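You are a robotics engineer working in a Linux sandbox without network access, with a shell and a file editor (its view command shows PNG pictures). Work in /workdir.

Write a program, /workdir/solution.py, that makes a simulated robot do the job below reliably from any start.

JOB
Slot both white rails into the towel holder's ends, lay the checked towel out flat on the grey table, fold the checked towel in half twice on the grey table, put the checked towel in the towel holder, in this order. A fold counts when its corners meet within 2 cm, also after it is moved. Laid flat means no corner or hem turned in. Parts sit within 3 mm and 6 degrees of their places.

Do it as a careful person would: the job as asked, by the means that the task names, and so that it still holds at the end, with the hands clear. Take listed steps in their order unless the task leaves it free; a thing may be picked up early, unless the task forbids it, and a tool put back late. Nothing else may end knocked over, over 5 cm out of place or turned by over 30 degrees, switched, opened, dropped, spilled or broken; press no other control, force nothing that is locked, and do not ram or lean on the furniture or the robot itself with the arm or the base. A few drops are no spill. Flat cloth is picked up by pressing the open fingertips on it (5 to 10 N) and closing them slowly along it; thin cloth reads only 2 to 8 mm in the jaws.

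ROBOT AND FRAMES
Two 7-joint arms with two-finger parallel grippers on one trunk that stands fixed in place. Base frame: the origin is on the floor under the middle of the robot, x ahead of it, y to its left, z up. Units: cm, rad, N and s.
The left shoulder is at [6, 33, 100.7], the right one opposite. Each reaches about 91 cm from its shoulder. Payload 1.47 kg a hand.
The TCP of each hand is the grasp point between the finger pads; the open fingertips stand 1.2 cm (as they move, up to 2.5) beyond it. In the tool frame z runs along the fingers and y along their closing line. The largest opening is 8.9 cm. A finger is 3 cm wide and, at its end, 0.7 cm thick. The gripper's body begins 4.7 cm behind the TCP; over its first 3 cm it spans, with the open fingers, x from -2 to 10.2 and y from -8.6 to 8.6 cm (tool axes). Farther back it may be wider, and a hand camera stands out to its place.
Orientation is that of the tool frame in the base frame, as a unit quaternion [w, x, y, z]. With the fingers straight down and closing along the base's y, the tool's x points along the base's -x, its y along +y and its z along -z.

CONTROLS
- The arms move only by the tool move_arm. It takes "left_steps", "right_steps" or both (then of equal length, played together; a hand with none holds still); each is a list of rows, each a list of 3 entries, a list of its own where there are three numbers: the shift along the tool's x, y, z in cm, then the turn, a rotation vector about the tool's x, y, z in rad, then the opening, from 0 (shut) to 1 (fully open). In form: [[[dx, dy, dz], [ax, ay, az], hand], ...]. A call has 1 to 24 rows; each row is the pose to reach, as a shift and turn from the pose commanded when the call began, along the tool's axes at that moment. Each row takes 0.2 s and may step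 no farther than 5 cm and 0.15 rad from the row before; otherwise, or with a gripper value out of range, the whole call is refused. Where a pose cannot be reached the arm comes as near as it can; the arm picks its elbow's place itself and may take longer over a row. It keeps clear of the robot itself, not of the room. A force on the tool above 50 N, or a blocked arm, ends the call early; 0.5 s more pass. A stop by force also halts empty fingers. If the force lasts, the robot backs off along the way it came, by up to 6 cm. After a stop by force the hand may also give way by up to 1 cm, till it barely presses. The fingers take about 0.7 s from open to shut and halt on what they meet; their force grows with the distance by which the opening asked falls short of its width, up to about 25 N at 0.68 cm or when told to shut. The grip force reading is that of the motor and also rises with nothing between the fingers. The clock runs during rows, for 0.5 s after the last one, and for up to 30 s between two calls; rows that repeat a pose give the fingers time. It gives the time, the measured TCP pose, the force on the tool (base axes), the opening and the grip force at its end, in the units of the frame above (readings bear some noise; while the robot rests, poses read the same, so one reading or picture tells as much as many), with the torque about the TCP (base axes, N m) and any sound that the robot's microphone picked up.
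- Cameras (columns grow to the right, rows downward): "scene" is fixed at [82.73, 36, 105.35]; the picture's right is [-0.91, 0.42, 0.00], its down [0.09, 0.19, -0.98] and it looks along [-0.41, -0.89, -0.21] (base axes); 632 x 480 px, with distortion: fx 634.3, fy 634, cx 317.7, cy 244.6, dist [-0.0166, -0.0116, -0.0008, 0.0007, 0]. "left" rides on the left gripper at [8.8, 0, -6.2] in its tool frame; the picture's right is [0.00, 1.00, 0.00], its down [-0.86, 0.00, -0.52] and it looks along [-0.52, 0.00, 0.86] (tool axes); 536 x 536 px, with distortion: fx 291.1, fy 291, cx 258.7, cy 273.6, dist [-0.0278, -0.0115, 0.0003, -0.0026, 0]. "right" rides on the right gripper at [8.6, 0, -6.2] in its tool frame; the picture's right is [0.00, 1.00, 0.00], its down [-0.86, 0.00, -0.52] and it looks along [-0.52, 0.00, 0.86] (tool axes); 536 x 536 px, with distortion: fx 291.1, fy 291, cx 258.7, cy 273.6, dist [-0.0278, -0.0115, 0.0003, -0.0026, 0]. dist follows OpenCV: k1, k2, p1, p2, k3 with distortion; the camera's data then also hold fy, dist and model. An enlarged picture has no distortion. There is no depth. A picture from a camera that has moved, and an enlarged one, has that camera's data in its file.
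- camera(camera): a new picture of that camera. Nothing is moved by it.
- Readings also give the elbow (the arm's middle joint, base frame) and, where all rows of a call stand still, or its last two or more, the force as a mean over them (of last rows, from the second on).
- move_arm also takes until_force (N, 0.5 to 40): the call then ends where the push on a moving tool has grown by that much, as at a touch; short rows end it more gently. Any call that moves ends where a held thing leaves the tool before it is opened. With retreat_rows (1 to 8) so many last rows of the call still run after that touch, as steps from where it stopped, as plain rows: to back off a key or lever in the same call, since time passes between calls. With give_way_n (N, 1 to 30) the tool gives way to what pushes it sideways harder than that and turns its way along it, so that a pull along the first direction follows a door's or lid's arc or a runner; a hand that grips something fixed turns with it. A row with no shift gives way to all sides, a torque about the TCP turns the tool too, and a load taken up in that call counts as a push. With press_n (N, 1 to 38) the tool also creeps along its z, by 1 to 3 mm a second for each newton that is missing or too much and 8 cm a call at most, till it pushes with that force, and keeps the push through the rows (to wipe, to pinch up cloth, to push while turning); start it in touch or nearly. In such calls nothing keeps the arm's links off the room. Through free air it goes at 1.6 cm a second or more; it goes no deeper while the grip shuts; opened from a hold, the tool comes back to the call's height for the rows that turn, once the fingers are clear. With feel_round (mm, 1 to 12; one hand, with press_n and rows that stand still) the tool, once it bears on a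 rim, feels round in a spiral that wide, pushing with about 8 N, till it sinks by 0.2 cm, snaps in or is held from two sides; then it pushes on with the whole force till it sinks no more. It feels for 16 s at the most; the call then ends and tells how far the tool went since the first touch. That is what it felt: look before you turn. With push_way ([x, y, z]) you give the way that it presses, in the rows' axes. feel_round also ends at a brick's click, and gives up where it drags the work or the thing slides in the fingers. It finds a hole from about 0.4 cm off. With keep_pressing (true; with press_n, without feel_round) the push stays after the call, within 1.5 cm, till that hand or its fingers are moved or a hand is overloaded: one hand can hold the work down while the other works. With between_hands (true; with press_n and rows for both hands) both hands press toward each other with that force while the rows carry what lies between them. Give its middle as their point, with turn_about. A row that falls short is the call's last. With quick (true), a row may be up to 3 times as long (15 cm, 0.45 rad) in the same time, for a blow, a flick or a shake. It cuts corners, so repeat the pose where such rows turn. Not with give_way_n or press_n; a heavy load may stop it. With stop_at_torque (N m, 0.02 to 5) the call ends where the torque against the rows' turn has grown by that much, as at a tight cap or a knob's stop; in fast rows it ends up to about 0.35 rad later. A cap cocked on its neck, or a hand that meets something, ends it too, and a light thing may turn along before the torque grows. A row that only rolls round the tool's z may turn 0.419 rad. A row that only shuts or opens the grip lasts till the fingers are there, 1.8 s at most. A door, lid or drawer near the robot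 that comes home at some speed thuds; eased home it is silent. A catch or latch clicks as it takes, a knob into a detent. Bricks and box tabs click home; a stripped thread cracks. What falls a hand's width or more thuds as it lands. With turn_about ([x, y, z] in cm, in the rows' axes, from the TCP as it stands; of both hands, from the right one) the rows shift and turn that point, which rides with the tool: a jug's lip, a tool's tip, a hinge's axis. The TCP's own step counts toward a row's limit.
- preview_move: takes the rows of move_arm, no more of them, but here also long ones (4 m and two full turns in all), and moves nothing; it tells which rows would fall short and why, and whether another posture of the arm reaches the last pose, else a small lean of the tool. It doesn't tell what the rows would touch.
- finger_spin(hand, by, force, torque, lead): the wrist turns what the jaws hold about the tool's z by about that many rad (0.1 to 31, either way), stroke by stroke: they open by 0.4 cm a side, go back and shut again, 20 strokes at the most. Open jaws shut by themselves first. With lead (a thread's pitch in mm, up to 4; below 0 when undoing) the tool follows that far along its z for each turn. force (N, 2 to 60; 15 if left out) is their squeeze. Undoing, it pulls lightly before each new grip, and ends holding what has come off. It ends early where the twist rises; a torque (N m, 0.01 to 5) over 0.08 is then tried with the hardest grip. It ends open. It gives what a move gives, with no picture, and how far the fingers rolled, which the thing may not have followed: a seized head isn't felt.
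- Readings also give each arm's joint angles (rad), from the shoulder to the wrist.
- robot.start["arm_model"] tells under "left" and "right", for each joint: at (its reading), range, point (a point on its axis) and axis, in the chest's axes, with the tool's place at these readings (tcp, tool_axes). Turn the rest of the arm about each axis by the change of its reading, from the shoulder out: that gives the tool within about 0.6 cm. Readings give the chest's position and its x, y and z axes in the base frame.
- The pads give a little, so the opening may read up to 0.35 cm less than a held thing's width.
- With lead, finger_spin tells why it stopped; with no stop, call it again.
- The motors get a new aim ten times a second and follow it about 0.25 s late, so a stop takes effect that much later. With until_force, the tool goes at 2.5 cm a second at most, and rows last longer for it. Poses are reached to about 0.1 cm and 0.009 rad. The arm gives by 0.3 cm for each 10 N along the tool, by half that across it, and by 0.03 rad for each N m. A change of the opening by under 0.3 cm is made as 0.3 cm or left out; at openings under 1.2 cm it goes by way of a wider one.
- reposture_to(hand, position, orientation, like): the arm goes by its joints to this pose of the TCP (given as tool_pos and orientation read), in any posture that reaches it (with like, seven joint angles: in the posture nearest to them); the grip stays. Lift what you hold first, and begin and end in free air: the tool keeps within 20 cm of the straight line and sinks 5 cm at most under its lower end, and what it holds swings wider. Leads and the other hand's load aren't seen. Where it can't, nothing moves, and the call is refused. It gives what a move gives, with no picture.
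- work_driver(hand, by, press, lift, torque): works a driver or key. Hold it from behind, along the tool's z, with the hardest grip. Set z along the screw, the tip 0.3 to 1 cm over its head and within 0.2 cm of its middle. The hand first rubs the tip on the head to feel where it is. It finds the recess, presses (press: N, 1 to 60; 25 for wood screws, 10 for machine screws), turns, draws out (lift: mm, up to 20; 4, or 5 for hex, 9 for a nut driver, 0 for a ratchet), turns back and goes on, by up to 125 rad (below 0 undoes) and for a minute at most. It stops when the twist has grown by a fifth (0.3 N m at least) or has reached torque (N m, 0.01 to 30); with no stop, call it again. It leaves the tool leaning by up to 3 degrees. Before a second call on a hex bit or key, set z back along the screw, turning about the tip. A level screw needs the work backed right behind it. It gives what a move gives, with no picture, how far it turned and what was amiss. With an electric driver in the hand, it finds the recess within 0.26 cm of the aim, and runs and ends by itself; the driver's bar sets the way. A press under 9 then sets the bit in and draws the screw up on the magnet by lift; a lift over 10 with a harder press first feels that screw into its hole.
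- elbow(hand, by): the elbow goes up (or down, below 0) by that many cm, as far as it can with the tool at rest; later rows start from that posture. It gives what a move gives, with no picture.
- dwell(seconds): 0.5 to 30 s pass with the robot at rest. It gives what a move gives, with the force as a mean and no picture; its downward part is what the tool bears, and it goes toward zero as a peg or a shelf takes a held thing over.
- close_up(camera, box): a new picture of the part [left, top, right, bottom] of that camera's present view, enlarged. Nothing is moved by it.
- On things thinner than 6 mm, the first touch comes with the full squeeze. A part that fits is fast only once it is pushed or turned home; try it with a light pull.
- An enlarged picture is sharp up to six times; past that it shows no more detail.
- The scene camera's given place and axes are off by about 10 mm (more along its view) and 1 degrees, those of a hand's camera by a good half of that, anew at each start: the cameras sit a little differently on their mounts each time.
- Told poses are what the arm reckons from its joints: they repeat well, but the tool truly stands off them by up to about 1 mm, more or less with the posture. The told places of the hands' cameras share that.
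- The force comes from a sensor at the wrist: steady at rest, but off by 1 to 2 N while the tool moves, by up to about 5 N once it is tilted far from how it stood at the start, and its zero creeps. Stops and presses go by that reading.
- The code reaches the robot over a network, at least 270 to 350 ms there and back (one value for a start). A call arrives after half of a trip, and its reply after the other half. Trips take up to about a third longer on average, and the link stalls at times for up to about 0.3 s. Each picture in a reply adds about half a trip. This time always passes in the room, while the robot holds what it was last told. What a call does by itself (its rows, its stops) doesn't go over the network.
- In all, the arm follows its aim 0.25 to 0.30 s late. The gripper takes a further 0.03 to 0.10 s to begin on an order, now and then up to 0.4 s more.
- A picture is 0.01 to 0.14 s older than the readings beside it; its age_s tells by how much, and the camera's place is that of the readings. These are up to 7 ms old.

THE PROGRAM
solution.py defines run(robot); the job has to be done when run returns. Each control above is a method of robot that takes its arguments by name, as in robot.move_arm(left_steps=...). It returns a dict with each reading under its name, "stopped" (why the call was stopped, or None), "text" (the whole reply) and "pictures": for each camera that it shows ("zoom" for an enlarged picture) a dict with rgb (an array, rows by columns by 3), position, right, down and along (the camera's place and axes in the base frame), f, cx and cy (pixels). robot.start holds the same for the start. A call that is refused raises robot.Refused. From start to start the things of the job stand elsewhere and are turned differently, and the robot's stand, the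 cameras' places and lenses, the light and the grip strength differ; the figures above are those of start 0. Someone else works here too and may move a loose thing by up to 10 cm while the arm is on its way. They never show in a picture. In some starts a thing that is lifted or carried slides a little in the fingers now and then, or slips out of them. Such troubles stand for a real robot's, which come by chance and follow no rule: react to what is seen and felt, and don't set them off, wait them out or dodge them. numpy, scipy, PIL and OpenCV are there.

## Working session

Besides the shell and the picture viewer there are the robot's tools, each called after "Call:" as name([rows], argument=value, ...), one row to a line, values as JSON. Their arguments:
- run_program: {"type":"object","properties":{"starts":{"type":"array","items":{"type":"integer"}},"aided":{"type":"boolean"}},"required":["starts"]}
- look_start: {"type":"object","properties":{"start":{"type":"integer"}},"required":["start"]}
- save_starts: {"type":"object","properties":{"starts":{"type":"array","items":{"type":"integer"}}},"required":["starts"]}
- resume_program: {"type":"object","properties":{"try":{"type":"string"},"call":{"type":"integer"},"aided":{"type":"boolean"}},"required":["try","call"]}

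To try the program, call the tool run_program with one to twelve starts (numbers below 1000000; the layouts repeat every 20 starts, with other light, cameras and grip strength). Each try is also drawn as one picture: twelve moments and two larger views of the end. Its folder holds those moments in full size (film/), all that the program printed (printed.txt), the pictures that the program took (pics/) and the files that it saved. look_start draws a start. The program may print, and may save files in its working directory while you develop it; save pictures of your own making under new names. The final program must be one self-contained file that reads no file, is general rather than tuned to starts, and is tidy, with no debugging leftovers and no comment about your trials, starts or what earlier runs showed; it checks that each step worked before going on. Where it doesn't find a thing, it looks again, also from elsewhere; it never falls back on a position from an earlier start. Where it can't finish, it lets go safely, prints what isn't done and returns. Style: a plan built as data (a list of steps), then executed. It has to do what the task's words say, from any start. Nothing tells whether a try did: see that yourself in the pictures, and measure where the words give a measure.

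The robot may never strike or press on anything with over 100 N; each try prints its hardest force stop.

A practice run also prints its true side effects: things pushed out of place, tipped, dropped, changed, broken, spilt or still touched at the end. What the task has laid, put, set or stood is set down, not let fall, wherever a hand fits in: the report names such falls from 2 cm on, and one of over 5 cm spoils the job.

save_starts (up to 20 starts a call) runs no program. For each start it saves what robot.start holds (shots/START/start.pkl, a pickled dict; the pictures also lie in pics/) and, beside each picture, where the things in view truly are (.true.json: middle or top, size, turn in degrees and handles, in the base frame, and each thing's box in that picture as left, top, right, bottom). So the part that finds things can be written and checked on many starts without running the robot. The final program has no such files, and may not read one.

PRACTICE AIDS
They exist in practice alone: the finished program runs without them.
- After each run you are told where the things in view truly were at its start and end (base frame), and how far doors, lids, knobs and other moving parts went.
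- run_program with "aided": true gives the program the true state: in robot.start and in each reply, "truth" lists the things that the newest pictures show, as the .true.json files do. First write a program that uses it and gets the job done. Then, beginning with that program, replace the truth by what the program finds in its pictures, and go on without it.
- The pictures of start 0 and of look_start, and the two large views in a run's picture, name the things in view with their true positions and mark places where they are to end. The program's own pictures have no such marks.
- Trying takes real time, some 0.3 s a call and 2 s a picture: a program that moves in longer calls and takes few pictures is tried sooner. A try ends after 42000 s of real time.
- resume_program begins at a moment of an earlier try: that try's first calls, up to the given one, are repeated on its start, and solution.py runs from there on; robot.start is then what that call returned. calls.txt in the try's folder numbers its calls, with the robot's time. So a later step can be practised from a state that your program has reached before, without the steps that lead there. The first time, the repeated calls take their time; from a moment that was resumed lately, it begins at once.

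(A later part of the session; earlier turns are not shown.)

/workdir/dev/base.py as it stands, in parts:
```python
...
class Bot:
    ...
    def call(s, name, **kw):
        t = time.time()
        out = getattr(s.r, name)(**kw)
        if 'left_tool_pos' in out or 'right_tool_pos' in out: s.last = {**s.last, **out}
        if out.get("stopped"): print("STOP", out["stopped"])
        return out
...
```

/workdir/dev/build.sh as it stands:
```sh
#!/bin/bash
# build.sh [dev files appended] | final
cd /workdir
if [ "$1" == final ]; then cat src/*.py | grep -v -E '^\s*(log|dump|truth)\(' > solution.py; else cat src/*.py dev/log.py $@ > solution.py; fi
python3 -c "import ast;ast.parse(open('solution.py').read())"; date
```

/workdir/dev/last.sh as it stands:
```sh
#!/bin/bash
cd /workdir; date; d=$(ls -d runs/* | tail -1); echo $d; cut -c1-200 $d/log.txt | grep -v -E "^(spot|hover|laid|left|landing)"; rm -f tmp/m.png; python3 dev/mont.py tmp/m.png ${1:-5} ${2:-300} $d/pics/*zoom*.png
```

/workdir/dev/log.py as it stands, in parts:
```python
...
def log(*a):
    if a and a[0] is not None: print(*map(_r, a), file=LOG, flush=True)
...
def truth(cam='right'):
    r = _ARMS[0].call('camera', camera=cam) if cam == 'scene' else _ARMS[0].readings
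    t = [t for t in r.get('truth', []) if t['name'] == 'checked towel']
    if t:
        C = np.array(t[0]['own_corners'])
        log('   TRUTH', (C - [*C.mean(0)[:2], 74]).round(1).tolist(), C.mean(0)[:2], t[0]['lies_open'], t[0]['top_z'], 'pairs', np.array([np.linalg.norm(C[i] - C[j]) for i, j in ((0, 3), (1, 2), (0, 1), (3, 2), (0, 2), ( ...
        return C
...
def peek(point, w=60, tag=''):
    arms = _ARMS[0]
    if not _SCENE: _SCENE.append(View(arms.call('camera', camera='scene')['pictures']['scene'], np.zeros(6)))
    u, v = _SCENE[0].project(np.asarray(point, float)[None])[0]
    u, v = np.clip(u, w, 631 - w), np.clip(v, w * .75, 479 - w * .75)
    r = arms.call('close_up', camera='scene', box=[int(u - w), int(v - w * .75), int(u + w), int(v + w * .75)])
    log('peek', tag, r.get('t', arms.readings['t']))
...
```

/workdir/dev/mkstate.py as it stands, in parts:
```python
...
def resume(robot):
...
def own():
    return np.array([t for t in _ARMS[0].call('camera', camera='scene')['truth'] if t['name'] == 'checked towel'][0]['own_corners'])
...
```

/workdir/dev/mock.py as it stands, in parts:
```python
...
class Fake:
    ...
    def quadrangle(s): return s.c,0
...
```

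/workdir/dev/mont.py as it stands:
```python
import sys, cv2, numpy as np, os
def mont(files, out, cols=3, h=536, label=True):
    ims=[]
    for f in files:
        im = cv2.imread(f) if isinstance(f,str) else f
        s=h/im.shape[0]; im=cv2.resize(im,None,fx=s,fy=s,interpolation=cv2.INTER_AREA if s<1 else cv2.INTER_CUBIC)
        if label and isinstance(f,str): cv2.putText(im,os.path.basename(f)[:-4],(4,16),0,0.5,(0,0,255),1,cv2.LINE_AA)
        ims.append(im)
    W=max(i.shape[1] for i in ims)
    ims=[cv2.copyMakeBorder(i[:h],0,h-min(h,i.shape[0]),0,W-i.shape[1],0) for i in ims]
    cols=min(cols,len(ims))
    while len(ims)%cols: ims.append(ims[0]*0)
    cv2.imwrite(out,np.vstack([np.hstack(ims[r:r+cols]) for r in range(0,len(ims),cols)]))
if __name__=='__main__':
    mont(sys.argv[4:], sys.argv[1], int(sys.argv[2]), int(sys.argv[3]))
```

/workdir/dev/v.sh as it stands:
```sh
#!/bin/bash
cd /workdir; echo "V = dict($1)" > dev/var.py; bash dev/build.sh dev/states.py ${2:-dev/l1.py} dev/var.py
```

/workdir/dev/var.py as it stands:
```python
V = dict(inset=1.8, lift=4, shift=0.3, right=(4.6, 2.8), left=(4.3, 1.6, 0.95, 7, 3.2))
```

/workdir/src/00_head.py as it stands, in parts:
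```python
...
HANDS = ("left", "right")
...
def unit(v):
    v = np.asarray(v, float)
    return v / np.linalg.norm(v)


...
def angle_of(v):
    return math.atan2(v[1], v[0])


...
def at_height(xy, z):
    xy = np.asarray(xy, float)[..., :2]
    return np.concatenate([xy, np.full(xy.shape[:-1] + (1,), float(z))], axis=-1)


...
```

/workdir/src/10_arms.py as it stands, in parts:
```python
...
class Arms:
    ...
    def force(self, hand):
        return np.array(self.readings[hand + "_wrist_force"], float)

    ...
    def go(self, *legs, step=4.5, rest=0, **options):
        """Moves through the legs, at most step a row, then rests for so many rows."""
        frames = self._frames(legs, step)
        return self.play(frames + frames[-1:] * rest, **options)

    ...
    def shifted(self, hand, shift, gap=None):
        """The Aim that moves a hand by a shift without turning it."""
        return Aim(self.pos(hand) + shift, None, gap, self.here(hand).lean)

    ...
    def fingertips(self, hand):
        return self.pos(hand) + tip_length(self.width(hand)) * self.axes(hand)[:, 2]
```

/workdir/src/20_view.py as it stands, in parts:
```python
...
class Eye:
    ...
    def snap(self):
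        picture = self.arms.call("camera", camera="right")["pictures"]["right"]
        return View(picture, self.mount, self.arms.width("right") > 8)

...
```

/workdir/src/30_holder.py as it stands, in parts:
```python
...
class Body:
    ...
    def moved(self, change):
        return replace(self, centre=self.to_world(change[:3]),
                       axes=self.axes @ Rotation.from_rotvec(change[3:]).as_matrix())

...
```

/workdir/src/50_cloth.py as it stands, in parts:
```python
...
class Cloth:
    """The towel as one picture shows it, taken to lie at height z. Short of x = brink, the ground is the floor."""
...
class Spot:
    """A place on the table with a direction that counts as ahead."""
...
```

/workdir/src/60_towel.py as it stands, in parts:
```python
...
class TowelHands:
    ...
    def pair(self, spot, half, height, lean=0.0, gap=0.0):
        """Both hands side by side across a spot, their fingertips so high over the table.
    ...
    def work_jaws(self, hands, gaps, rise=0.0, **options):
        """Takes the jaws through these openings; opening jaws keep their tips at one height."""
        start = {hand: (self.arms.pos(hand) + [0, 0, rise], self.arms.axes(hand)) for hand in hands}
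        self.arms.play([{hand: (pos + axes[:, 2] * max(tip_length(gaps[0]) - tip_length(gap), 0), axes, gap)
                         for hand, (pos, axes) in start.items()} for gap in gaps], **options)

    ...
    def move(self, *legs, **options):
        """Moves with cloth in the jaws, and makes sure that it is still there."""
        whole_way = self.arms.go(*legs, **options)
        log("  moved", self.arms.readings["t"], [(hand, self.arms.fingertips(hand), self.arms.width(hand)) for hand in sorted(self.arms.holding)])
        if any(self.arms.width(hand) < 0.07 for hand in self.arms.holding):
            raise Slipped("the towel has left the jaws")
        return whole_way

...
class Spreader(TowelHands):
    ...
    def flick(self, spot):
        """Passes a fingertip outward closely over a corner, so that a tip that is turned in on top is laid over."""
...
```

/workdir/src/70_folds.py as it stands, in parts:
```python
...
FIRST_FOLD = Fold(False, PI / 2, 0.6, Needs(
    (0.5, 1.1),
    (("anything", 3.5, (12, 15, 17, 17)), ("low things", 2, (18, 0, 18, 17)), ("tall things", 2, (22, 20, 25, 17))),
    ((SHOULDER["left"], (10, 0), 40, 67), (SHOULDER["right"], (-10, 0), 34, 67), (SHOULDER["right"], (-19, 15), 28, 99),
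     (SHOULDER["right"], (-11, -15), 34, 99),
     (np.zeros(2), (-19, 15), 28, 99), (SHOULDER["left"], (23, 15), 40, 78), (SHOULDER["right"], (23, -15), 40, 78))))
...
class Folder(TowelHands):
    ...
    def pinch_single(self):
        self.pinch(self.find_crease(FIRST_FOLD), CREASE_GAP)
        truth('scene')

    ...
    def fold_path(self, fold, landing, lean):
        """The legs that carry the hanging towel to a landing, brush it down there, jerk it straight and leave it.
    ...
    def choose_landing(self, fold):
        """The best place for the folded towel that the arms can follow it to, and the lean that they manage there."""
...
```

```bash
cd /workdir && cat src/30_holder.py src/40_rails.py
```

```text
# ---------------------------------------------------------------- seeing the holder and the rails

HOLDER_SIZE = np.array([34.0, 23.0, 5.0])
BOARD = 0.8
FLOOR_Z, RIM_Z = TABLE_Z + BOARD, TABLE_Z + HOLDER_SIZE[2]
SLOT_OFFSET, SLOT_WIDTH, RIB = 15.6, 1.8, 0.4
RAIL_SIZE, RAIL_ROUNDING = np.array([21.2, 1.4, 4.2]), 0.13
MOUNT_SPREAD = np.array([0.01, 0.01, 0.01, 0.5, 0.5, 0.8])
BOX_EDGES = [(a, a | bit) for a in range(8) for bit in (1, 2, 4) if not a & bit]
BOX_CORNERS = np.array([[(k >> axis & 1) - 0.5 for axis in range(3)] for k in range(8)])


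FIXED = (0.0,) * 6
ON_TABLE = (1.0, 1.0, 0.0, 0.0, 0.0, 0.1)
CLOSE_BY = (0.5, 0.5, 0.2, 0.003, 0.003, 0.02)
IN_JAWS = (1.0, 0.2, 0.5, 0.0, 0.05, 0.0)
FALLEN = (1.0, 1.0, 1.0, 0.03, 0.1, 0.1)


@dataclass
class Body:
    """A rigid thing made of boxes, each a middle and a size in the thing's own axes.

    The thing reaches by rounding beyond its boxes. play tells how freely it may be shifted along and
    turned about its axes to fit a picture.
    """
    boxes: list
    white: bool
    centre: np.ndarray
    axes: np.ndarray
    rounding: float = 0.0
    play: tuple = ON_TABLE

    @property
    def angle(self):
        return angle_of(self.axes[:, 0])

    def moved(self, change):
        return replace(self, centre=self.to_world(change[:3]),
                       axes=self.axes @ Rotation.from_rotvec(change[3:]).as_matrix())

    def to_world(self, local):
        return self.centre + np.asarray(local) @ self.axes.T

    def to_local(self, points):
        return (np.asarray(points) - self.centre) @ self.axes

    def depth(self, origin, rays):
        """How far along each ray the thing is met, or infinity."""
        start, rays = self.to_local(origin), rays @ self.axes + 1e-12
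        nearest = np.full(len(rays), np.inf)
        for middle, size in self.boxes:
            one, other = (middle - size / 2 - start) / rays, (middle + size / 2 - start) / rays
            enter, leave = np.minimum(one, other).max(1), np.maximum(one, other).min(1)
            nearest = np.where((enter < leave) & (enter > 0), np.minimum(nearest, enter), nearest)
        return nearest

    def edge_points(self, spacing):
        """Points along the edges and the edges' directions there, in the thing's own axes."""
        points, ways = [], []
        for middle, size in self.boxes:
            corners = middle + BOX_CORNERS * size
            for a, b in BOX_EDGES:
                span = corners[b] - corners[a]
                count = max(5, int(np.linalg.norm(span) / spacing))
                points.append(corners[a] + span * np.linspace(0, 1, count + 2)[1:-1, None])
                ways.append(np.tile(unit(span), (count, 1)))
        return np.concatenate(points), np.concatenate(ways)


def level_axes(angle):
    return Rotation.from_euler("z", angle).as_matrix()


def holder_at(centre, angle):
    length, width, height = HOLDER_SIZE
    boxes = [([0, 0, BOARD / 2], [length, width, BOARD])]
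    for side in (1, -1):
        boxes.append(([0, side * (width - BOARD) / 2, height / 2], [length, BOARD, height]))
        for end in (1, -1):
            boxes.append(([end * (SLOT_OFFSET + (SLOT_WIDTH + RIB) / 2), side * (width - 3 * BOARD) / 2, height / 2],
                          [RIB, BOARD, height]))
    return Body(list(np.array(boxes, float)), False, at_height(centre, TABLE_Z), level_axes(angle))


def rail_at(centre, angle, ground=FLOOR_Z):
    return Body([(np.zeros(3), RAIL_SIZE - 2 * RAIL_ROUNDING)], True, at_height(centre, ground + RAIL_SIZE[2] / 2),
                level_axes(angle), RAIL_ROUNDING)


def rail_in_slot(holder, end):
    return rail_at(holder.to_world([end * SLOT_OFFSET, 0, 0]), holder.angle + PI / 2)


def is_wood(tones):
    red, yellow = tones[..., 0], tones[..., 1]
    return (red > 0.12) & (yellow > 0.05) & (yellow < 1.6 * red)


def spot_holder(view, near):
    """A rough pose of the holder, or None."""
    chart = Chart(near, 50, 0.4)
    tones, seen = chart.draw(view, TABLE_Z + 2.5)
    wood = ndimage.binary_fill_holes(chart.tidy(chart.tidy(is_wood(tones) & seen, 0.4, 0.8), 2.8, 0.4))
    patches = chart.patches(chart.tidy(wood, 0.4, 3.0), 150)
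    return holder_at(*chart.box_round(patches[0])[:2]) if patches else None


def locate_holder(view, rough):
    """The holder fitted to a picture, and the share of its outline found.

    A slotted rail hides the end of the floor, so the lengthwise place is first taken from the walls' tops.
    """
    holder = fit_bodies([view], [rough], view.mount, reaches=(16, 8))[0][0]
    along = np.arange(-22, 22.01, 0.1)
    tops = [[(x, side * (HOLDER_SIZE[1] - BOARD) / 2, HOLDER_SIZE[2]) for x in along] for side in (1, -1)]
    tones, seen = view.tones(holder.to_world(tops))
    wooden = np.where(seen, np.clip(tones[..., 0] / 0.1 - 1, -1, 1), 0).sum(0)
    shift = max(np.arange(-3.5, 3.51, 0.1), key=lambda x: wooden[abs(along - x) < HOLDER_SIZE[0] / 2].sum())
    bodies, _, shares = fit_bodies([view], [holder.moved([shift, 0, 0, 0, 0, 0])], view.mount, reaches=(4, 2, 2))
    return bodies[0], shares[0]


def is_seated(view, holder, end):
    """Whether a rail is down in this slot: its inner face shows pale, and its outline is in place."""
    home = rail_in_slot(holder, end)
    face = np.array([[(along, end * RAIL_SIZE[1] / 2, up) for along in range(-9, 10)] for up in (-1.2, 0, 1.2)])
    floor = [[(x, y, BOARD) for x in range(-14, 15, 2)] for y in range(-9, 10, 2)]
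    face_hue, floor_hue = (paleness(view.colours(view.project(points)))
                           for points in (home.to_world(face), holder.to_world(floor)))
    covered = np.mean(face_hue > np.percentile(floor_hue, 30) + 0.07)
    bodies, _, shares = fit_bodies([view], [home, replace(holder, play=FIXED)], view.mount, reaches=(4, 2))
    log("  end", end, covered, np.median(face_hue), np.percentile(floor_hue, 30), shares[0], home.to_local(bodies[0].centre), math.degrees(bodies[0].angle - home.angle))
    return (covered > 0.3 and shares[0] > 0.55 and np.linalg.norm(bodies[0].centre - home.centre) < 0.4 and
            abs(nearest_turn(bodies[0].angle - home.angle, 0)) < 0.025)


def spot_rails(view, holder, filled=()):
    """Rough poses of the loose rails in and about the holder: bright bars, sought in every direction."""
    chart = Chart(holder.centre, 34, 0.25)
    tones, seen = chart.draw(view, FLOOR_Z + RAIL_SIZE[2] - 0.5)
    blue = tones[..., 2] - tones[..., 1]
    wood = is_wood(tones) & seen
    if not wood.any():
        return []
    inside = chart.fill(rectangle(holder.centre, holder.angle, HOLDER_SIZE[0] + 6, HOLDER_SIZE[1]))
    levels = [min(np.median(blue[wood]), -0.2), 0.0, max(np.percentile(blue[inside & seen], 98), 0.2)]
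    white = np.where(seen, np.interp(blue, levels, [0, 0.55, 1]), 0.55).astype(np.float32)
    for end in filled:
        inside &= ~chart.fill(rectangle(rail_in_slot(holder, end).centre, holder.angle, 5, HOLDER_SIZE[1]))
    stencil = Chart((0, 0), 13, chart.cell)
    shapes = list(itertools.product(holder.angle + np.radians(np.arange(0, 180, 3)), RAIL_SIZE[1:]))
    scores = []
    for angle, width in shapes:
        bar = stencil.fill(rectangle((0, 0), angle, RAIL_SIZE[0], width))
        tips = stencil.fill(rectangle((0, 0), angle, RAIL_SIZE[0] + 2, width)) & ~bar
        flanks = [stencil.fill(rectangle(side * (width / 2 + 1.4) * left_of(heading(angle)), angle, RAIL_SIZE[0], 1.4))
                  for side in (1, -1)]
        bar, tips, *flanks = (cv2.filter2D(white, -1, np.float32(part / part.sum())) for part in [bar, tips] + flanks)
        scores.append((bar - 0.85 * np.maximum(*flanks) - 0.15 * np.minimum(*flanks) - 0.1 * tips) * inside)
    scores, rails = np.array(scores), []
    while len(rails) + len(filled) < 2 and scores.max() > 0.2:
        k, row, column = np.unravel_index(scores.argmax(), scores.shape)
        log("  spotted", float(scores.max()), shapes[k][1])
        rails.append(rail_at(chart.points[row, column], shapes[k][0]))
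        scores[:, chart.fill(rectangle(rails[-1].centre, shapes[k][0], 2 * RAIL_SIZE[0], 5.0))] = 0
    return rails


def resting_poses(view, rough):
    """How a rail spotted in this picture may rest: on edge or on its side, each end on the floor or propped up."""
    lens = view.pose()[0]
    rays = rough.to_world(RAIL_SIZE * [[0.5, 0, 0.4], [-0.5, 0, 0.4]]) - lens
    for roll, height in ((0.0, RAIL_SIZE[2]), (-PI / 2, RAIL_SIZE[1])):
        for props in ((0, 0), (0, 4.2), (4.2, 0), (0, 2), (2, 0), (4.2, 4.2)):
            tops = lens + rays * ((FLOOR_Z + height + np.array(props) - lens[2]) / rays[:, 2])[:, None]
            along = unit(tops[0] - tops[1])
            axes = level_axes(angle_of(along)) @ Rotation.from_euler("xy", [roll, -math.asin(along[2])]).as_matrix()
            yield replace(rough, centre=tops.mean(0) - [0, 0, height / 2], axes=axes, play=FALLEN)


def locate_rail(views, rough, others):
    """The pose of a loose rail that fits the pictures best, and the share of its outline found."""
    best, best_share = None, 0.0
    for guess in resting_poses(views[0], rough):
        bodies, _, shares = fit_bodies(views, [guess] + others, views[0].mount, reaches=(14, 7, 3, 2))
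        log("  guess", shares[0], others[-1].to_local(bodies[0].centre), bodies[0].axes[2])
        if shares[0] > best_share:
            best, best_share = bodies[0], shares[0]
        if best_share > 0.85:
            break
    return best, best_share


def paleness(colours, black=30):
    """High for white and grey, low for wood and for what is darker than black."""
    return colours[..., 2] / (colours[..., 0] + black)


def find_steps(colours, by_hue, black):
    """Where each row of colours steps from dark or wooden to pale, and whether it does."""
    if by_hue:
        profiles = 200 * paleness(ndimage.gaussian_filter1d(colours, 3.0, axis=1), black)
    else:
        change = colours[:, -6:].mean(1) - colours[:, :6].mean(1)
        profiles = np.einsum("ijk,ik->ij", colours, change) / (np.linalg.norm(change, axis=1, keepdims=True) + 1)
        profiles *= (paleness(colours[:, -6:].mean(1), black) > paleness(colours[:, :6].mean(1), black) + 0.06)[:, None]
    slopes = ndimage.gaussian_filter1d(profiles, 3.0, order=1)
    peaks = slopes[:, 8:-8].argmax(1) + 8
    before, top, after = (slopes[np.arange(len(peaks)), peaks + k] for k in (-1, 0, 1))
    return (peaks + 0.5 * (before - after) / np.minimum(before - 2 * top + after, -1e-6),
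            (top > 0.8) & (top >= before) & (top >= after))


def match_edges(view, mount, bodies, reach):
    """Finds, within reach pixels of where the bodies' outlines should be, where they are in the picture.

    Gives for each body its outline points (own axes), the pixels found, the outline's normals there,
    and the number of points that were sought.
    """
    place, _ = view.pose(mount)
    offsets = np.arange(-reach - 2, reach + 2.01, 0.25)
    matches = []
    for body in bodies:
        local, ways = body.edge_points(0.6)
        points, ways = body.to_world(local), ways @ body.axes.T
        rays = points - place
        aside = np.cross(rays, ways)
        aside *= (np.linalg.norm(rays, axis=1) / view.focal[0] / (np.linalg.norm(aside, axis=1) + 1e-9))[:, None]

        def pale_at(shift):
            depths = np.array([other.depth(place, rays + shift * aside) for other in bodies])
            whites = np.array([other.white for other in bodies])[depths.argmin(0)]
            return np.where(np.isinf(depths.min(0)), 1.0, whites)

        rise = pale_at(0.05) - pale_at(-0.05)
        hidden = np.min([other.depth(place, rays) for other in bodies], axis=0) < 0.999
        pixels = view.project(points, mount)
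        usable = (rise != 0) & (rise == pale_at(2.5) - pale_at(-2.5)) & ~hidden & view.clear(pixels)
        if not usable.any():
            matches.append((local[:0], pixels[:0], pixels[:0], 0))
            continue
        tangents = view.project(points + 0.1 * ways, mount) - pixels
        normals = tangents[:, ::-1] * [-1, 1] / (np.linalg.norm(tangents, axis=1, keepdims=True) + 1e-9)
        normals *= np.sign(np.sum(normals * (view.project(points + aside, mount) - pixels), 1) * rise)[:, None]
        local, pixels, normals = local[usable], pixels[usable], normals[usable]
        rim = view.project(points + body.rounding * aside / np.linalg.norm(aside, axis=1, keepdims=True), mount)
        bulge = abs(np.sum((rim[usable] - pixels) * normals, 1))
        lines = pixels[:, None] + (offsets - bulge[:, None])[..., None] * normals[:, None]
        shifts, good = find_steps(view.colours(lines), reach > 2, 30 if body.white else 3)
        matches.append((local[good], (pixels + (offsets[0] + 0.25 * shifts[:, None]) * normals)[good], normals[good], len(local)))
    return matches


def fit_bodies(views, bodies, mount, calibrate=False, reaches=(8, 4, 2, 2)):
    """Shifts and turns the bodies on the table till their outlines fit the pictures.

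    With calibrate, the camera's mount is fitted too. Gives the bodies, the mount, and for each body the
    share of its outline that was found in its place.
    """
    scale = np.concatenate([body.play for body in bodies] + [MOUNT_SPREAD * calibrate])
    free = scale > 0
    for reach in reaches:
        matches = [match_edges(view, mount, bodies, reach) for view in views]

        def unpack(values):
            changes = np.zeros(len(scale))
            changes[free] = values * scale[free]
            return [body.moved(change) for body, change in zip(bodies, changes.reshape(-1, 6))], mount + changes[-6:]

        def misses(values):
            moved, trial = unpack(values)
            return [np.concatenate([np.sum((view.project(body.to_world(found[k][0]), trial) - found[k][1]) *
                                           found[k][2], 1) for view, found in zip(views, matches)])
                    for k, body in enumerate(moved)]

        def cost(values):
            miss = np.concatenate(misses(values))
            return np.concatenate([miss / (1 + (8 * miss / reach)**2)**0.25, 0.2 * reach * values,
                                   math.sqrt(2 * reach) * unpack(values)[1] / MOUNT_SPREAD])

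        values = optimize.least_squares(cost, np.zeros(free.sum()), max_nfev=20).x
        shares = [np.sum(abs(miss) < 1.4) / max(12, sum(found[k][3] for found in matches))
                  for k, miss in enumerate(misses(values))]
        bodies, mount = unpack(values)
    return bodies, mount, shares


# ---------------------------------------------------------------- slotting the rails

ENTRY_TILT = 0.047
ENTRY_SWINGS = (0.0, 0.009, -0.009)
CARRY_CLEARANCE, FINGER_ROOM = 2.0, 4.4
SIGHT_HEIGHT, SIGHT_SHORT, SIGHT_INWARD = 0.8, 1.8, 3.8
END_PLAY = (HOLDER_SIZE[1] - 2 * BOARD - RAIL_SIZE[0]) / 2
SEARCH_SPOTS = [(50, -48), (50, -15), (45, -70), (70, -40), (50, 10)]
HANDOVER_SPOT, HANDOVER_ROLL = np.array([44.0, -4.0, 94.0]), -0.62


def rail_held(point, turn=(0, 0, 0)):
    """A rail in the axes of a hand that grips this point of it, turned so from straight onto its top edge."""
< truncated lines 302-332 >
...om_above(self):
        """A picture with the holder in its middle; the holder's rough pose is taken from it."""
        for _ in range(4):
            if self.holder is None:
                self.search()
            before = self.holder
            view = self.eye.look(before.centre, 38, closing_yaw("right", before.centre, heading(before.angle)))
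            self.holder = spot_holder(view, before.centre)
            if self.holder:
                self.holder = holder_at(self.holder.centre, nearest_turn(self.holder.angle, before.angle))
                if np.linalg.norm(self.holder.centre - before.centre) < 5:
                    return view
        raise Trouble("the towel holder could not be brought into view")

    def calibrate(self):
        """Finds how the camera really sits on its mount, from pictures of the holder taken all round."""
        views = [self.view_from_above()]
        bodies = [self.holder] + spot_rails(views[0], self.holder)
        centre = self.holder.centre[:2]
        for turn, distance, aside in ((-PI / 2, 30, 0), (-0.3, 42, 11), (0.3, 42, -11), (PI / 2, 24, 0)):
            yaw = easy_yaw("right", centre) + turn
            views.append(self.eye.look(centre + aside * left_of(heading(yaw)), distance, yaw))
        bodies, mount, shares = fit_bodies(views, bodies, np.zeros(6), True, (20, 12, 6, 3, 2, 2))
        log("calibrated", mount, shares, bodies[0].centre, math.degrees(bodies[0].angle))
        if shares[0] < 0.55 or max(abs(mount) / MOUNT_SPREAD) > 4:
            raise Trouble("the pictures of the towel holder do not agree")
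        self.eye.mount, self.holder = mount, bodies[0]

    def inspect(self):
        """Looks where the holder is, whether the rails pushed home are still there, and where loose ones are."""
        self.overview = self.view_from_above()
        self.holder, share = locate_holder(self.overview, self.holder)
        if share < 0.4:
            raise Trouble("the towel holder's outline could not be made out")
        self.filled = [end for end in self.filled if is_seated(self.overview, self.holder, end)]
        self.loose = spot_rails(self.overview, self.holder, self.filled)
        log("inspect", share, self.holder.centre, self.filled, [self.holder.to_local(b.centre) for b in self.loose])

    def choose_way(self):
        """Which slot the first loose rail goes to, the wall that the camera is to be over, and the yaw to grip with.

        The turn on the way is to pass by the other rail, and the wrist is to stay well within its range.
        """
        rail, ways = self.loose[0], []
        for end, half_turns, side in itertools.product({1, -1} - set(self.filled), (0, 1), (1, -1)):
            spot = self.holder.to_world([end * (SLOT_OFFSET - SIGHT_INWARD), 0, 0])
            yaw = nearest_turn(rail.angle + half_turns * PI, easy_yaw("right", rail.centre), 2 * PI)
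            turn = nearest_turn(self.holder.angle + side * PI / 2 - yaw, 0, 2 * PI)
            swept = at_height([spot[:2] + along * heading(yaw + share * turn)
                               for along in range(-10, 11) for share in np.linspace(0, 1, 10)], TABLE_Z)
            crosses = any((abs(other.to_local(swept)[:, :2]) < RAIL_SIZE[:2] / 2 + 0.3).all(1).any()
                          for other in self.loose[1:])
            strain = max(abs(yaw - easy_yaw("right", rail.centre)), abs(yaw + turn - easy_yaw("right", spot)))
            ways.append((strain + 10 * (strain > 2.45) + 2 * crosses + 0.2 * abs(turn), end, side, yaw))
        return min(ways)[1:]

    def examine_rail(self, yaw):
        """The first loose rail's full pose, from pictures of both its sides; its x points against the yaw."""
        rough = rail_at(self.loose[0].centre, yaw + PI)
        views = [self.overview] + [self.eye.look(rough.centre[:2] + aside * left_of(heading(yaw)), 30, yaw)
                                   for aside in (13, -13)]
        slotted = [replace(rail_in_slot(self.holder, end), play=FIXED) for end in self.filled]
        dump("examine", (views, rough, self.loose[1:] + slotted + [self.holder]))
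        rail, share = locate_rail(views, rough, self.loose[1:] + slotted + [self.holder])
        if share < 0.5:
            raise Trouble("the rail could not be made out")
        return rail

    def grip(self, hand, held, rail, width):
        """Comes onto the rail from 4.5 cm away and shuts the jaws on it."""
        arms = self.arms
        arms.go({hand: hand_for(held, rail, 4.5, width + 2.6)})
        if not arms.go({hand: hand_for(held, rail)}, until_force=6):
            raise Trouble("the fingers met something on their way to the rail")
        arms.go({hand: arms.shifted(hand, 0, gap=0)})
        if abs(arms.width(hand) - width) > 0.35:
            raise Trouble("the rail is not in the jaws")
        arms.holding = {hand}

    def draw_from_wall(self, rail, inward):
        """Presses the shut fingertips on a rail, and slides it so far toward the holder's middle."""
        arms, yaw = self.arms, closing_yaw("right", rail.centre, inward)
        top = rail.to_world(BOX_CORNERS * RAIL_SIZE)[:, 2].max()
        arms.go({"right": fingertips_at("right", at_height(rail.centre, RIM_Z + 3), yaw, 0.0)}, rest=1)
        arms.go({"right": fingertips_at("right", at_height(rail.centre, top - 0.3), yaw, 0.0)}, until_force=3)
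        pos, axes = arms.pos("right"), arms.axes("right")
        arms.play([{"right": (pos + share * inward, axes, 0.0)} for share in [0, 0, 0, *np.linspace(0, 1, 12)]], press_n=5)
        arms.go({"right": arms.shifted("right", np.array([0, 0, 5]))})

    def pick_rail(self, yaw):
        """Takes up the first loose rail by its faces, with one end under the camera."""
        rail = self.examine_rail(yaw)
        upright = rail.axes[2, 2] > 0.7
        self.held, width = (BY_FACES, RAIL_SIZE[1]) if upright else (BY_EDGES, RAIL_SIZE[2])
        _, aside, height = self.holder.to_local(hand_for(self.held, rail).pos)
        if width / 2 + FINGER_ROOM > HOLDER_SIZE[1] / 2 - abs(aside) > 0 and height < HOLDER_SIZE[2]:
            self.draw_from_wall(rail, (math.copysign(3.6, aside) - aside) * self.holder.axes[:, 1])
            raise Trouble("the rail lay too near the holder's wall")
        self.arms.go({"right": hand_for(self.held, rail, 10, FULL_GAP)}, rest=1)
        bodies = [replace(rail, play=ON_TABLE if upright else FALLEN)] + self.loose[1:] + [self.holder]
        bodies, _, shares = fit_bodies([self.eye.snap()], bodies, self.eye.mount)
        log("near", shares, rail.to_local(bodies[0].centre), self.holder.to_local(bodies[-1].centre))
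        if shares[0] < 0.4 or np.linalg.norm(bodies[0].centre - rail.centre) > 1.2:
            raise Trouble("the rail is no longer where it was")
        self.grip("right", self.held, rail, width)
        self.lift_clear()
        if not upright:
            self.turn_upright()

    def turn_upright(self):
        """Passes a rail that is held by its edges to the left hand, and takes it back by its faces."""
        arms = self.arms
        level = replace(BY_FACES, centre=HANDOVER_SPOT, axes=level_axes(-PI / 2))
        rolled = level.moved([0, 0, 0, HANDOVER_ROLL, 0, 0])
        arms.go({"right": replace(arms.here("right"), pos=at_height(arms.pos("right"), HANDOVER_SPOT[2]))},
                {"right": hand_for(BY_EDGES, rolled), "left": hand_for(BY_FAR_END, rolled, 14)}, step=3)
        self.grip("left", BY_FAR_END, rolled, RAIL_SIZE[1])
        arms.go({"right": hand_for(BY_EDGES, rolled, gap=7)}, {"right": hand_for(BY_EDGES, rolled, 9)})
        arms.go({"right": hand_for(BY_FACES, level, 12), "left": hand_for(BY_FAR_END, level)})
        self.grip("right", BY_FACES, level, RAIL_SIZE[1])
        self.held = BY_FACES
        arms.go({"left": hand_for(BY_FAR_END, level, gap=4)}, {"left": hand_for(BY_FAR_END, level, 9)},
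                {"left": PARKED["left"]})

    def rail_in_hand(self):
        axes = self.arms.axes("right")
        return replace(self.held, centre=self.arms.pos("right") + axes @ self.held.centre, axes=axes @ self.held.axes)

    def lift_clear(self):
        """Lifts the rail straight up till it is clear of the holder's rim."""
        lowest = self.rail_in_hand().to_world(BOX_CORNERS * RAIL_SIZE)[:, 2].min()
        rise = np.array([0, 0, max(0.0, RIM_Z + CARRY_CLEARANCE - lowest)])
        self.arms.go({"right": self.arms.shifted("right", rise)}, step=1.2)

    def over_slot(self, slot, height, short=0.0, tilt=0.0, inward=0.0, swing=0.0):
        """The move that has the rail's end under the camera so high above the rim and so far short of home.

        slot names the holder's end and the wall that the camera is over. tilt raises the rail's other end and
        swing moves it aside.
        """
        end, side = slot
        axes = self.holder.axes @ level_axes(swing - side * PI / 2) @ Rotation.from_euler("y", tilt).as_matrix()
        corner = self.holder.to_world([end * (SLOT_OFFSET - inward), side * (short - RAIL_SIZE[0] / 2),
                                       HOLDER_SIZE[2] + height])
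        rail = replace(self.held, centre=corner - axes @ (RAIL_SIZE * [0.5, 0, -0.5]), axes=axes)
        return {"right": hand_for(self.held, rail)}

    def carry(self, slot):
        """Brings the rail along the holder, and then turns it across, beside its slot."""
        spot = self.holder.to_world([slot[0] * (SLOT_OFFSET - SIGHT_INWARD), 0, 0])
        lengthwise = self.holder.axes[:, 0] * self.holder.axes[:, 0].dot(spot - self.rail_in_hand().centre)
        self.arms.go({"right": self.arms.shifted("right", lengthwise)},
                     self.over_slot(slot, CARRY_CLEARANCE, SIGHT_SHORT, inward=SIGHT_INWARD), step=2)

    def measure(self):
        """Sees in one picture how the rail sits in the jaws and where the holder is; gives how far the rail slid."""
        if self.arms.width("right") < RAIL_SIZE[1] / 2:
            raise Slipped("the rail has left the jaws")
        expected, views, mount = self.rail_in_hand(), [self.eye.snap()], self.eye.mount
        rail, holder = fit_bodies(views, [expected, holder_at(self.holder.centre, self.holder.angle)], mount, reaches=(40, 20, 10))[0]
        (rail, holder), _, shares = fit_bodies(views, [rail, replace(holder, play=CLOSE_BY)], mount, reaches=(5, 2, 2))
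        log("held", shares, expected.to_local(rail.centre), np.degrees(Rotation.from_matrix(expected.axes.T @ rail.axes).as_rotvec()), self.holder.to_local(holder.centre))
        if min(shares) < 0.4:
            raise Trouble("the rail and its slot could not be made out")
        axes, ends = self.arms.axes("right"), RAIL_SIZE * [[0.5, 0, 0], [-0.5, 0, 0]]
        self.holder = holder
        self.held = replace(rail, centre=(rail.centre - self.arms.pos("right")) @ axes, axes=axes.T @ rail.axes)
        if self.held.to_local([[1.5, 0, 2.5], [-1.5, 0, 2.5]])[:, 2].min() < -RAIL_SIZE[2] / 2 - 0.1:
            raise Trouble("the rail sits too deep in the jaws")
        return np.linalg.norm(rail.to_world(ends) - expected.to_world(ends), axis=1).max()

    def sight(self, slot):
        """Holds the rail just over the rim beside its slot till it is seen to sit still in the jaws.

        The camera stays inside the wall, whose outer face would mirror the table when seen at a glancing angle.
        """
        for _ in range(4):
            self.arms.go(self.over_slot(slot, SIGHT_HEIGHT, SIGHT_SHORT, inward=SIGHT_INWARD), step=1.5, rest=2)
            if self.measure() < 0.7:
                return
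            self.lift_clear()
        raise Trouble("the rail keeps sliding in the jaws")

    def push_home(self, slot, swing):
        """Dips one end of the rail into its slot, sets it against the wall, levels it and lowers it.

        Tells whether it went all the way down.
        """
        arms = self.arms

        def pose(*arguments):
            return self.over_slot(slot, *arguments, swing=swing)

        arms.go(pose(0.45, 0.3, ENTRY_TILT), step=1, rest=1)
        arms.go(pose(0.45, 0.3, ENTRY_TILT), rest=1)
        levelled = pose(-1.1, -END_PLAY / 2)
        arms.go(pose(-0.65, 0.3, ENTRY_TILT), pose(-0.65, -END_PLAY / 2, ENTRY_TILT), levelled,
                step=0.15, until_force=5)
        log("in", swing, arms.pos("right") - levelled["right"].pos, arms.force("right"), arms.readings["right_torque"])
        if arms.pos("right")[2] < levelled["right"].pos[2] + 0.5:
            arms.go(pose(-1.5), pose(FLOOR_Z - RIM_Z - 0.8), step=0.3, until_force=7)
        log("home", arms.pos("right") - pose(FLOOR_Z - RIM_Z)["right"].pos, arms.force("right"))
        return arms.pos("right")[2] < pose(FLOOR_Z - RIM_Z)["right"].pos[2] + 0.45

    def stand_back(self):
        """Stands the held rail lengthwise in the holder, away from the other loose one."""
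        aside = sum(-math.copysign(4.0, self.holder.to_local(other.centre)[1]) for other in self.loose[1:])
        angle = nearest_turn(self.holder.angle, easy_yaw("right", self.holder.centre) + PI)
        spot = self.holder.to_world([0, aside, 0])
        self.lift_clear()
        self.arms.go({"right": hand_for(self.held, rail_at(spot, angle, RIM_Z + CARRY_CLEARANCE))}, step=2)
        self.arms.go({"right": hand_for(self.held, rail_at(spot, angle, FLOOR_Z - 1))}, step=0.4, until_force=6)

    def insert(self, slot):
        """Tries the rail in its slot, each time measured afresh and swung a little differently."""
        self.carry(slot)
        for swing in ENTRY_SWINGS:
            self.sight(slot)
            if self.push_home(slot, swing):
                return
            self.lift_clear()
        raise Trouble("the rail does not go into its slot")

    def slot_rail(self):
        """Slots a loose rail; if it will not go in, it is stood back in the holder."""
        arms = self.arms
        if not self.loose:
            raise Trouble("no loose rail is in sight")
        end, side, yaw = self.choose_way()
        try:
            self.pick_rail(yaw)
            self.insert((end, side))
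            self.filled.append(end)
        except Trouble as trouble:
            if arms.holding == {"right"} and not isinstance(trouble, Slipped):
                self.stand_back()
            raise
        finally:
            arms.holding.clear()
            arms.go({"right": arms.shifted("right", 0, gap=arms.width("right") + 2.6)},
                    {"right": arms.shifted("right", np.array([0, 0, 10]))})

    def fill(self, count):
        """Slots another rail, unless so many are in already."""
        if len(self.filled) < count:
            self.slot_rail()
            self.inspect()
        self.require(count)

    def require(self, count):
        if len(self.filled) < count:
            raise Trouble("a rail is not seen in its slot")

    def confirm(self):
        """Looks afresh where the holder is and that both rails are in."""
        self.inspect()
        self.require(2)
```

```bash
cd /workdir && python3 dev/mkstate.py 091_start302:411.7 && cat > dev/l3.py <<'E'
def run(robot):
    n, plan, arms, eye, work, sp, fo, so = resume(robot)
    log('VARIANT', V)
    view = eye.snap(); sp.cloth = Cloth(view, sp.where, sp.table.edge); truth()
    corners = sp.cloth.quadrangle()[0]
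    if V.get('press'):
        k = np.argmin(np.linalg.norm(corners - own()[3, :2], axis=1)); corner = corners[k]
        spot = Spot(corner, angle_of(unit(corner - corners[k - 1]) + unit(corner - corners[(k + 1) % 4])))
        peek(at_height(corner, 75), 30, 'before')
        for hold in V['press']:
            sp.flick(spot); hand = min(HANDS, key=lambda h: arms.fingertips(h)[2])
            log('down', arms.fingertips(hand), arms.force(hand)); truth('scene'); peek(at_height(corner, 75), 30, 'down')
            if hold: sp.work_jaws([hand], [0.0] * 5, press_n=hold[1]); log('pressed', arms.fingertips(hand), arms.force(hand)); arms.call('dwell', seconds=hold[0]); log('dwelt', arms.force(hand))
            arms.go({hand: arms.shifted(hand, np.array([0, 0, 5]))}); log('hold', hold); truth('scene'); peek(at_height(corner, 75), 30, 'after')
E
bash dev/v.sh "press=[None,(5,8)]" dev/l3.py
```

```text
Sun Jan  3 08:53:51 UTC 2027
```

Call:
resume_program(try="091_start302", call=144, aided=true)

```text
start 302: the program ran to its end; ended at 456 s after 27 calls; force stops 0; side effects: none; picture: runs/092_start302/film.png
truly, at the start (base frame, cm): towel holder middle [44.3, -49.7, 76.5], turned 161.0 degrees; white rail middle [47.8, -50.9, 76.9], turned -109.0 degrees; white rail middle [40.9, -48.6, 76.9], turned -109.0 degrees; checked towel middle [51.0, -15.2, 76.3], its own corners [[41.2, -16.8, 74.1], [47.9, -24.6, 74.9], [64.2, -6.7, 74.1], [45.2, -18.6, 78.7]], 18% lying open; grey table top [63.5, -28.0, 74.0], turned 90.0 degrees; towel holder top [44.3, -49.7, 74.8], turned 161.0 degrees
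truly, at the end (base frame, cm): towel holder middle [44.4, -49.7, 76.5], turned 161.0 degrees; white rail middle [49.3, -34.9, 76.9], turned -19.0 degrees; white rail middle [39.4, -64.5, 76.9], turned -19.0 degrees; checked towel middle [52.0, -10.8, 74.1], its own corners [[72.6, -31.1, 74.2], [77.8, 1.8, 74.1], [31.0, 9.3, 74.1], [26.4, -23.6, 75.0]], 100% lying open; grey table top [63.5, -28.0, 74.0], turned 90.0 degrees; towel holder top [44.4, -49.7, 74.8], turned 161.0 degrees
```

```bash
cd /workdir && bash dev/last.sh 4 260
```

```text
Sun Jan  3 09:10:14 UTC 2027
runs/092_start302
VARIANT {'press': [None, (5, 8)]}
   TRUTH [[20.4, -20.4, 0.1], [25.8, 12.3, 0.1], [-20.9, 20.2, 0.1], [-25.2, -12.0, 1.2]] [54.13 -9.58] 1.0 75.2 pairs [46.4 47.4 33.1 32.5 57.9 56.5]
peek before 412.1
flick left [ 28.07 -22.31] [ 32.08 -19.3   74.42] [-0.  0.]
peek flick 426.9
down [ 28.45 -22.12  74.09] [-0.2 -0.1  1.1]
   TRUTH [[20.6, -20.2, 0.2], [26.0, 12.4, 0.1], [-20.7, 20.4, 0.1], [-25.8, -12.6, 0.0]] [53.93 -9.75] 1.0 74.9 pairs [47.  47.4 33.1 33.3 57.9 57.5]
peek down 431.5
hold None
   TRUTH [[20.5, -20.3, 0.2], [25.9, 12.4, 0.1], [-20.8, 20.3, 0.1], [-25.7, -12.4, 0.9]] [53.98 -9.7 ] 1.0 74.9 pairs [46.9 47.4 33.1 33.1 57.9 57.3]
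peek after 434.0
flick left [ 28.07 -22.31] [ 32.17 -19.37  74.36] [ 0. -0.]
peek flick 440.0
down [ 28.41 -22.08  74.12] [ 0.  -0.2  0.3]
   TRUTH [[20.6, -20.3, 0.2], [25.8, 12.6, 0.1], [-20.9, 20.2, 0.1], [-25.6, -12.6, 1.1]] [ 51.97 -10.82] 1.0 75.1 pairs [46.8 47.3 33.3 33.2 58.  57.3]
peek down 444.5
pressed [ 28.45 -22.26  74.06] [-0.2  1.2  7.9]
dwelt [-0.6  1.2  7.8]
hold [5, 8]
   TRUTH [[20.6, -20.2, 0.2], [25.8, 12.7, 0.1], [-20.9, 20.2, 0.1], [-25.5, -12.7, 1.0]] [ 51.95 -10.9 ] 1.0 75.0 pairs [46.8 47.4 33.3 33.2 58.  57.3]
peek after 454.9
```

View /workdir/tmp/m.png

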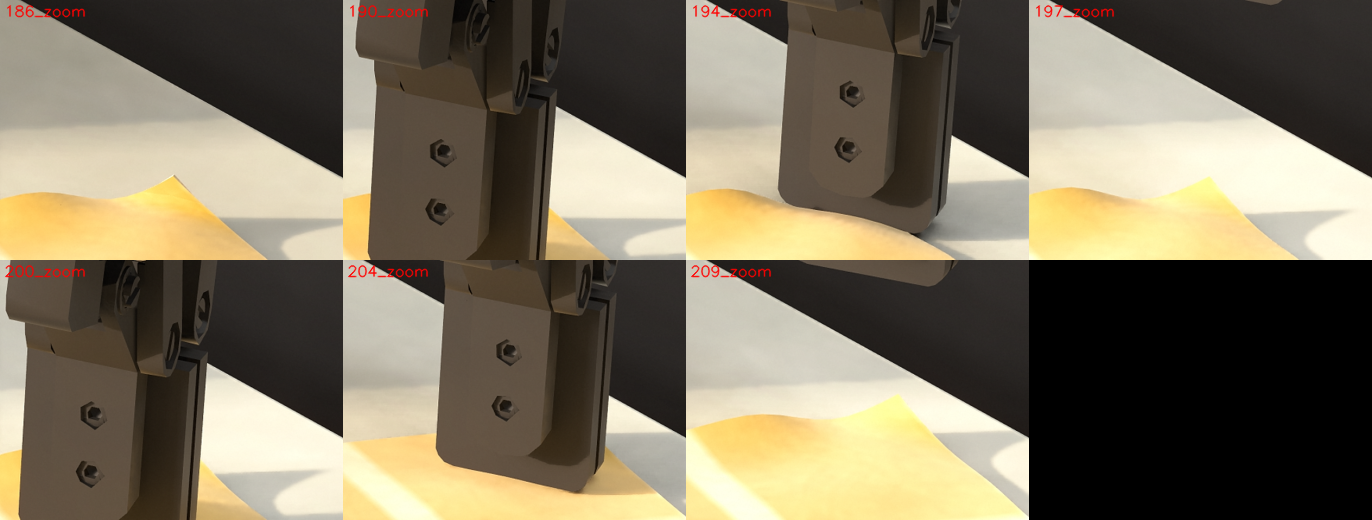

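```bash
cd /workdir && cat >> dev/l3.py <<'E'
    if V.get('brush'):
        fo.pinch_single()
        landing, lean = fo.choose_landing(FIRST_FOLD)
        carry, brush, jerk, leave = fo.fold_path(FIRST_FOLD, landing, lean)
        drop = fo.flap - 1.2; end = landing.moved(-drop / 2)
        fo.move(carry[0], step=2.5); fo.move(*carry[1:], step=2, rest=3); truth('scene')
        for ahead, aside, h in V['brush']:
            fo.move(fo.pair(end.moved(drop + ahead, aside), fo.half, drop + h, lean), step=2); log('at', ahead, h)
            C = truth('scene'); peek(C[3], 40)
E
bash dev/v.sh "brush=[(14,0,0.3),(10,0,-0.6),(6,0,-1.4),(1,0,-2.5),(-4,0,-7)]" dev/l3.py
```

```text
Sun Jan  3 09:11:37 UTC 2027
```

Call:
resume_program(try="091_start302", call=144, aided=true)

```text
start 302: the program ran to its end; ended at 463 s after 26 calls; force stops 0; side effects: glass towel is still touched; picture: runs/093_start302/film.png
truly, at the start (base frame, cm): towel holder middle [44.3, -49.7, 76.5], turned 161.0 degrees; white rail middle [47.8, -50.9, 76.9], turned -109.0 degrees; white rail middle [40.9, -48.6, 76.9], turned -109.0 degrees; checked towel middle [51.0, -15.2, 76.3], its own corners [[41.2, -16.8, 74.1], [47.9, -24.6, 74.9], [64.2, -6.7, 74.1], [45.2, -18.6, 78.7]], 18% lying open; grey table top [63.5, -28.0, 74.0], turned 90.0 degrees; towel holder top [44.3, -49.7, 74.8], turned 161.0 degrees
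truly, at the end (base frame, cm): towel holder middle [44.4, -49.7, 76.5], turned 161.0 degrees; white rail middle [39.4, -64.5, 76.9], turned -19.0 degrees; checked towel middle [54.6, 0.6, 80.2], its own corners [[72.8, -2.8, 74.7], [45.2, 15.9, 74.1], [44.2, 15.2, 74.1], [70.0, -2.8, 74.1]], 26% lying open; laundry tub middle [73.4, 18.6, 78.2], turned -100.0 degrees
```

```bash
cd /workdir && bash dev/last.sh 3 330 | grep -v moved
```

```text
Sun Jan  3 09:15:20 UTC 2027
runs/093_start302
VARIANT {'brush': [(14, 0, 0.3), (10, 0, -0.6), (6, 0, -1.4), (1, 0, -2.5), (-4, 0, -7)]}
   TRUTH [[20.4, -20.4, 0.1], [25.8, 12.3, 0.1], [-20.9, 20.2, 0.1], [-25.2, -12.0, 1.2]] [54.13 -9.58] 1.0 75.2 pairs [46.4 47.4 33.1 32.5 57.9 56.5]
crease [53.92 -9.72] -8.44 skew -15.56
pinch [['left', array([56.3 ,  4.87, 74.11]), 0.32, 6.9, array([ 0.01, -0.  ])], ['right', array([ 51.83, -24.37,  74.13]), 0.32, 5.7, array([-0.  ,  0.01])]]
   TRUTH [[18.4, -20.4, 0.2], [23.8, 12.7, 0.1], [-19.0, 20.0, 0.1], [-23.3, -12.4, 1.2]] [54.28 -9.62] 0.92 75.9 pairs [42.5 43.4 33.5 32.7 55.1 53.4]
   TRUTH [[14.6, -7.5, 5.4], [-12.4, 8.5, 5.0], [-14.6, 7.6, 4.8], [12.3, -8.7, 5.4]] [62.67 11.58] 0.12 102.2 pairs [ 2.6  2.4 31.4 31.5 32.9 30.1]
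at 14 0.3
   TRUTH [[14.1, -7.5, 1.5], [-11.8, 8.4, 1.4], [-14.0, 8.0, 1.1], [11.7, -8.9, 1.6]] [62.8 11.7] 0.13 98.4 pairs [ 2.8  2.3 30.4 30.8 32.1 29.2]
peek  448.7
at 10 -0.6
   TRUTH [[14.5, -8.9, 0.7], [-12.9, 9.4, 0.5], [-14.1, 8.8, 0.1], [12.4, -9.4, 0.5]] [60.77  9.97] 0.08 97.6 pairs [ 2.2  1.4 32.9 32.2 33.6 31.5]
peek  452.0
at 6 -1.4
   TRUTH [[14.6, -9.0, 0.2], [-13.1, 9.4, 0.1], [-14.0, 8.8, 0.1], [12.5, -9.2, 0.1]] [60.2   8.95] 0.11 96.7 pairs [ 2.1  1.1 33.3 32.  33.6 31.7]
peek  455.0
at 1 -2.5
   TRUTH [[14.8, -9.2, 0.1], [-12.9, 9.5, 0.1], [-13.9, 8.8, 0.1], [12.0, -9.2, 0.1]] [58.2   6.58] 0.16 95.6 pairs [ 2.8  1.2 33.4 31.5 33.9 31.1]
peek  458.5
at -4 -7
   TRUTH [[14.8, -9.2, 0.7], [-12.8, 9.5, 0.1], [-13.8, 8.8, 0.1], [12.0, -9.2, 0.1]] [58.05  6.38] 0.26 91.1 pairs [ 2.9  1.2 33.3 31.5 33.8 31.1]
peek  461.4
```

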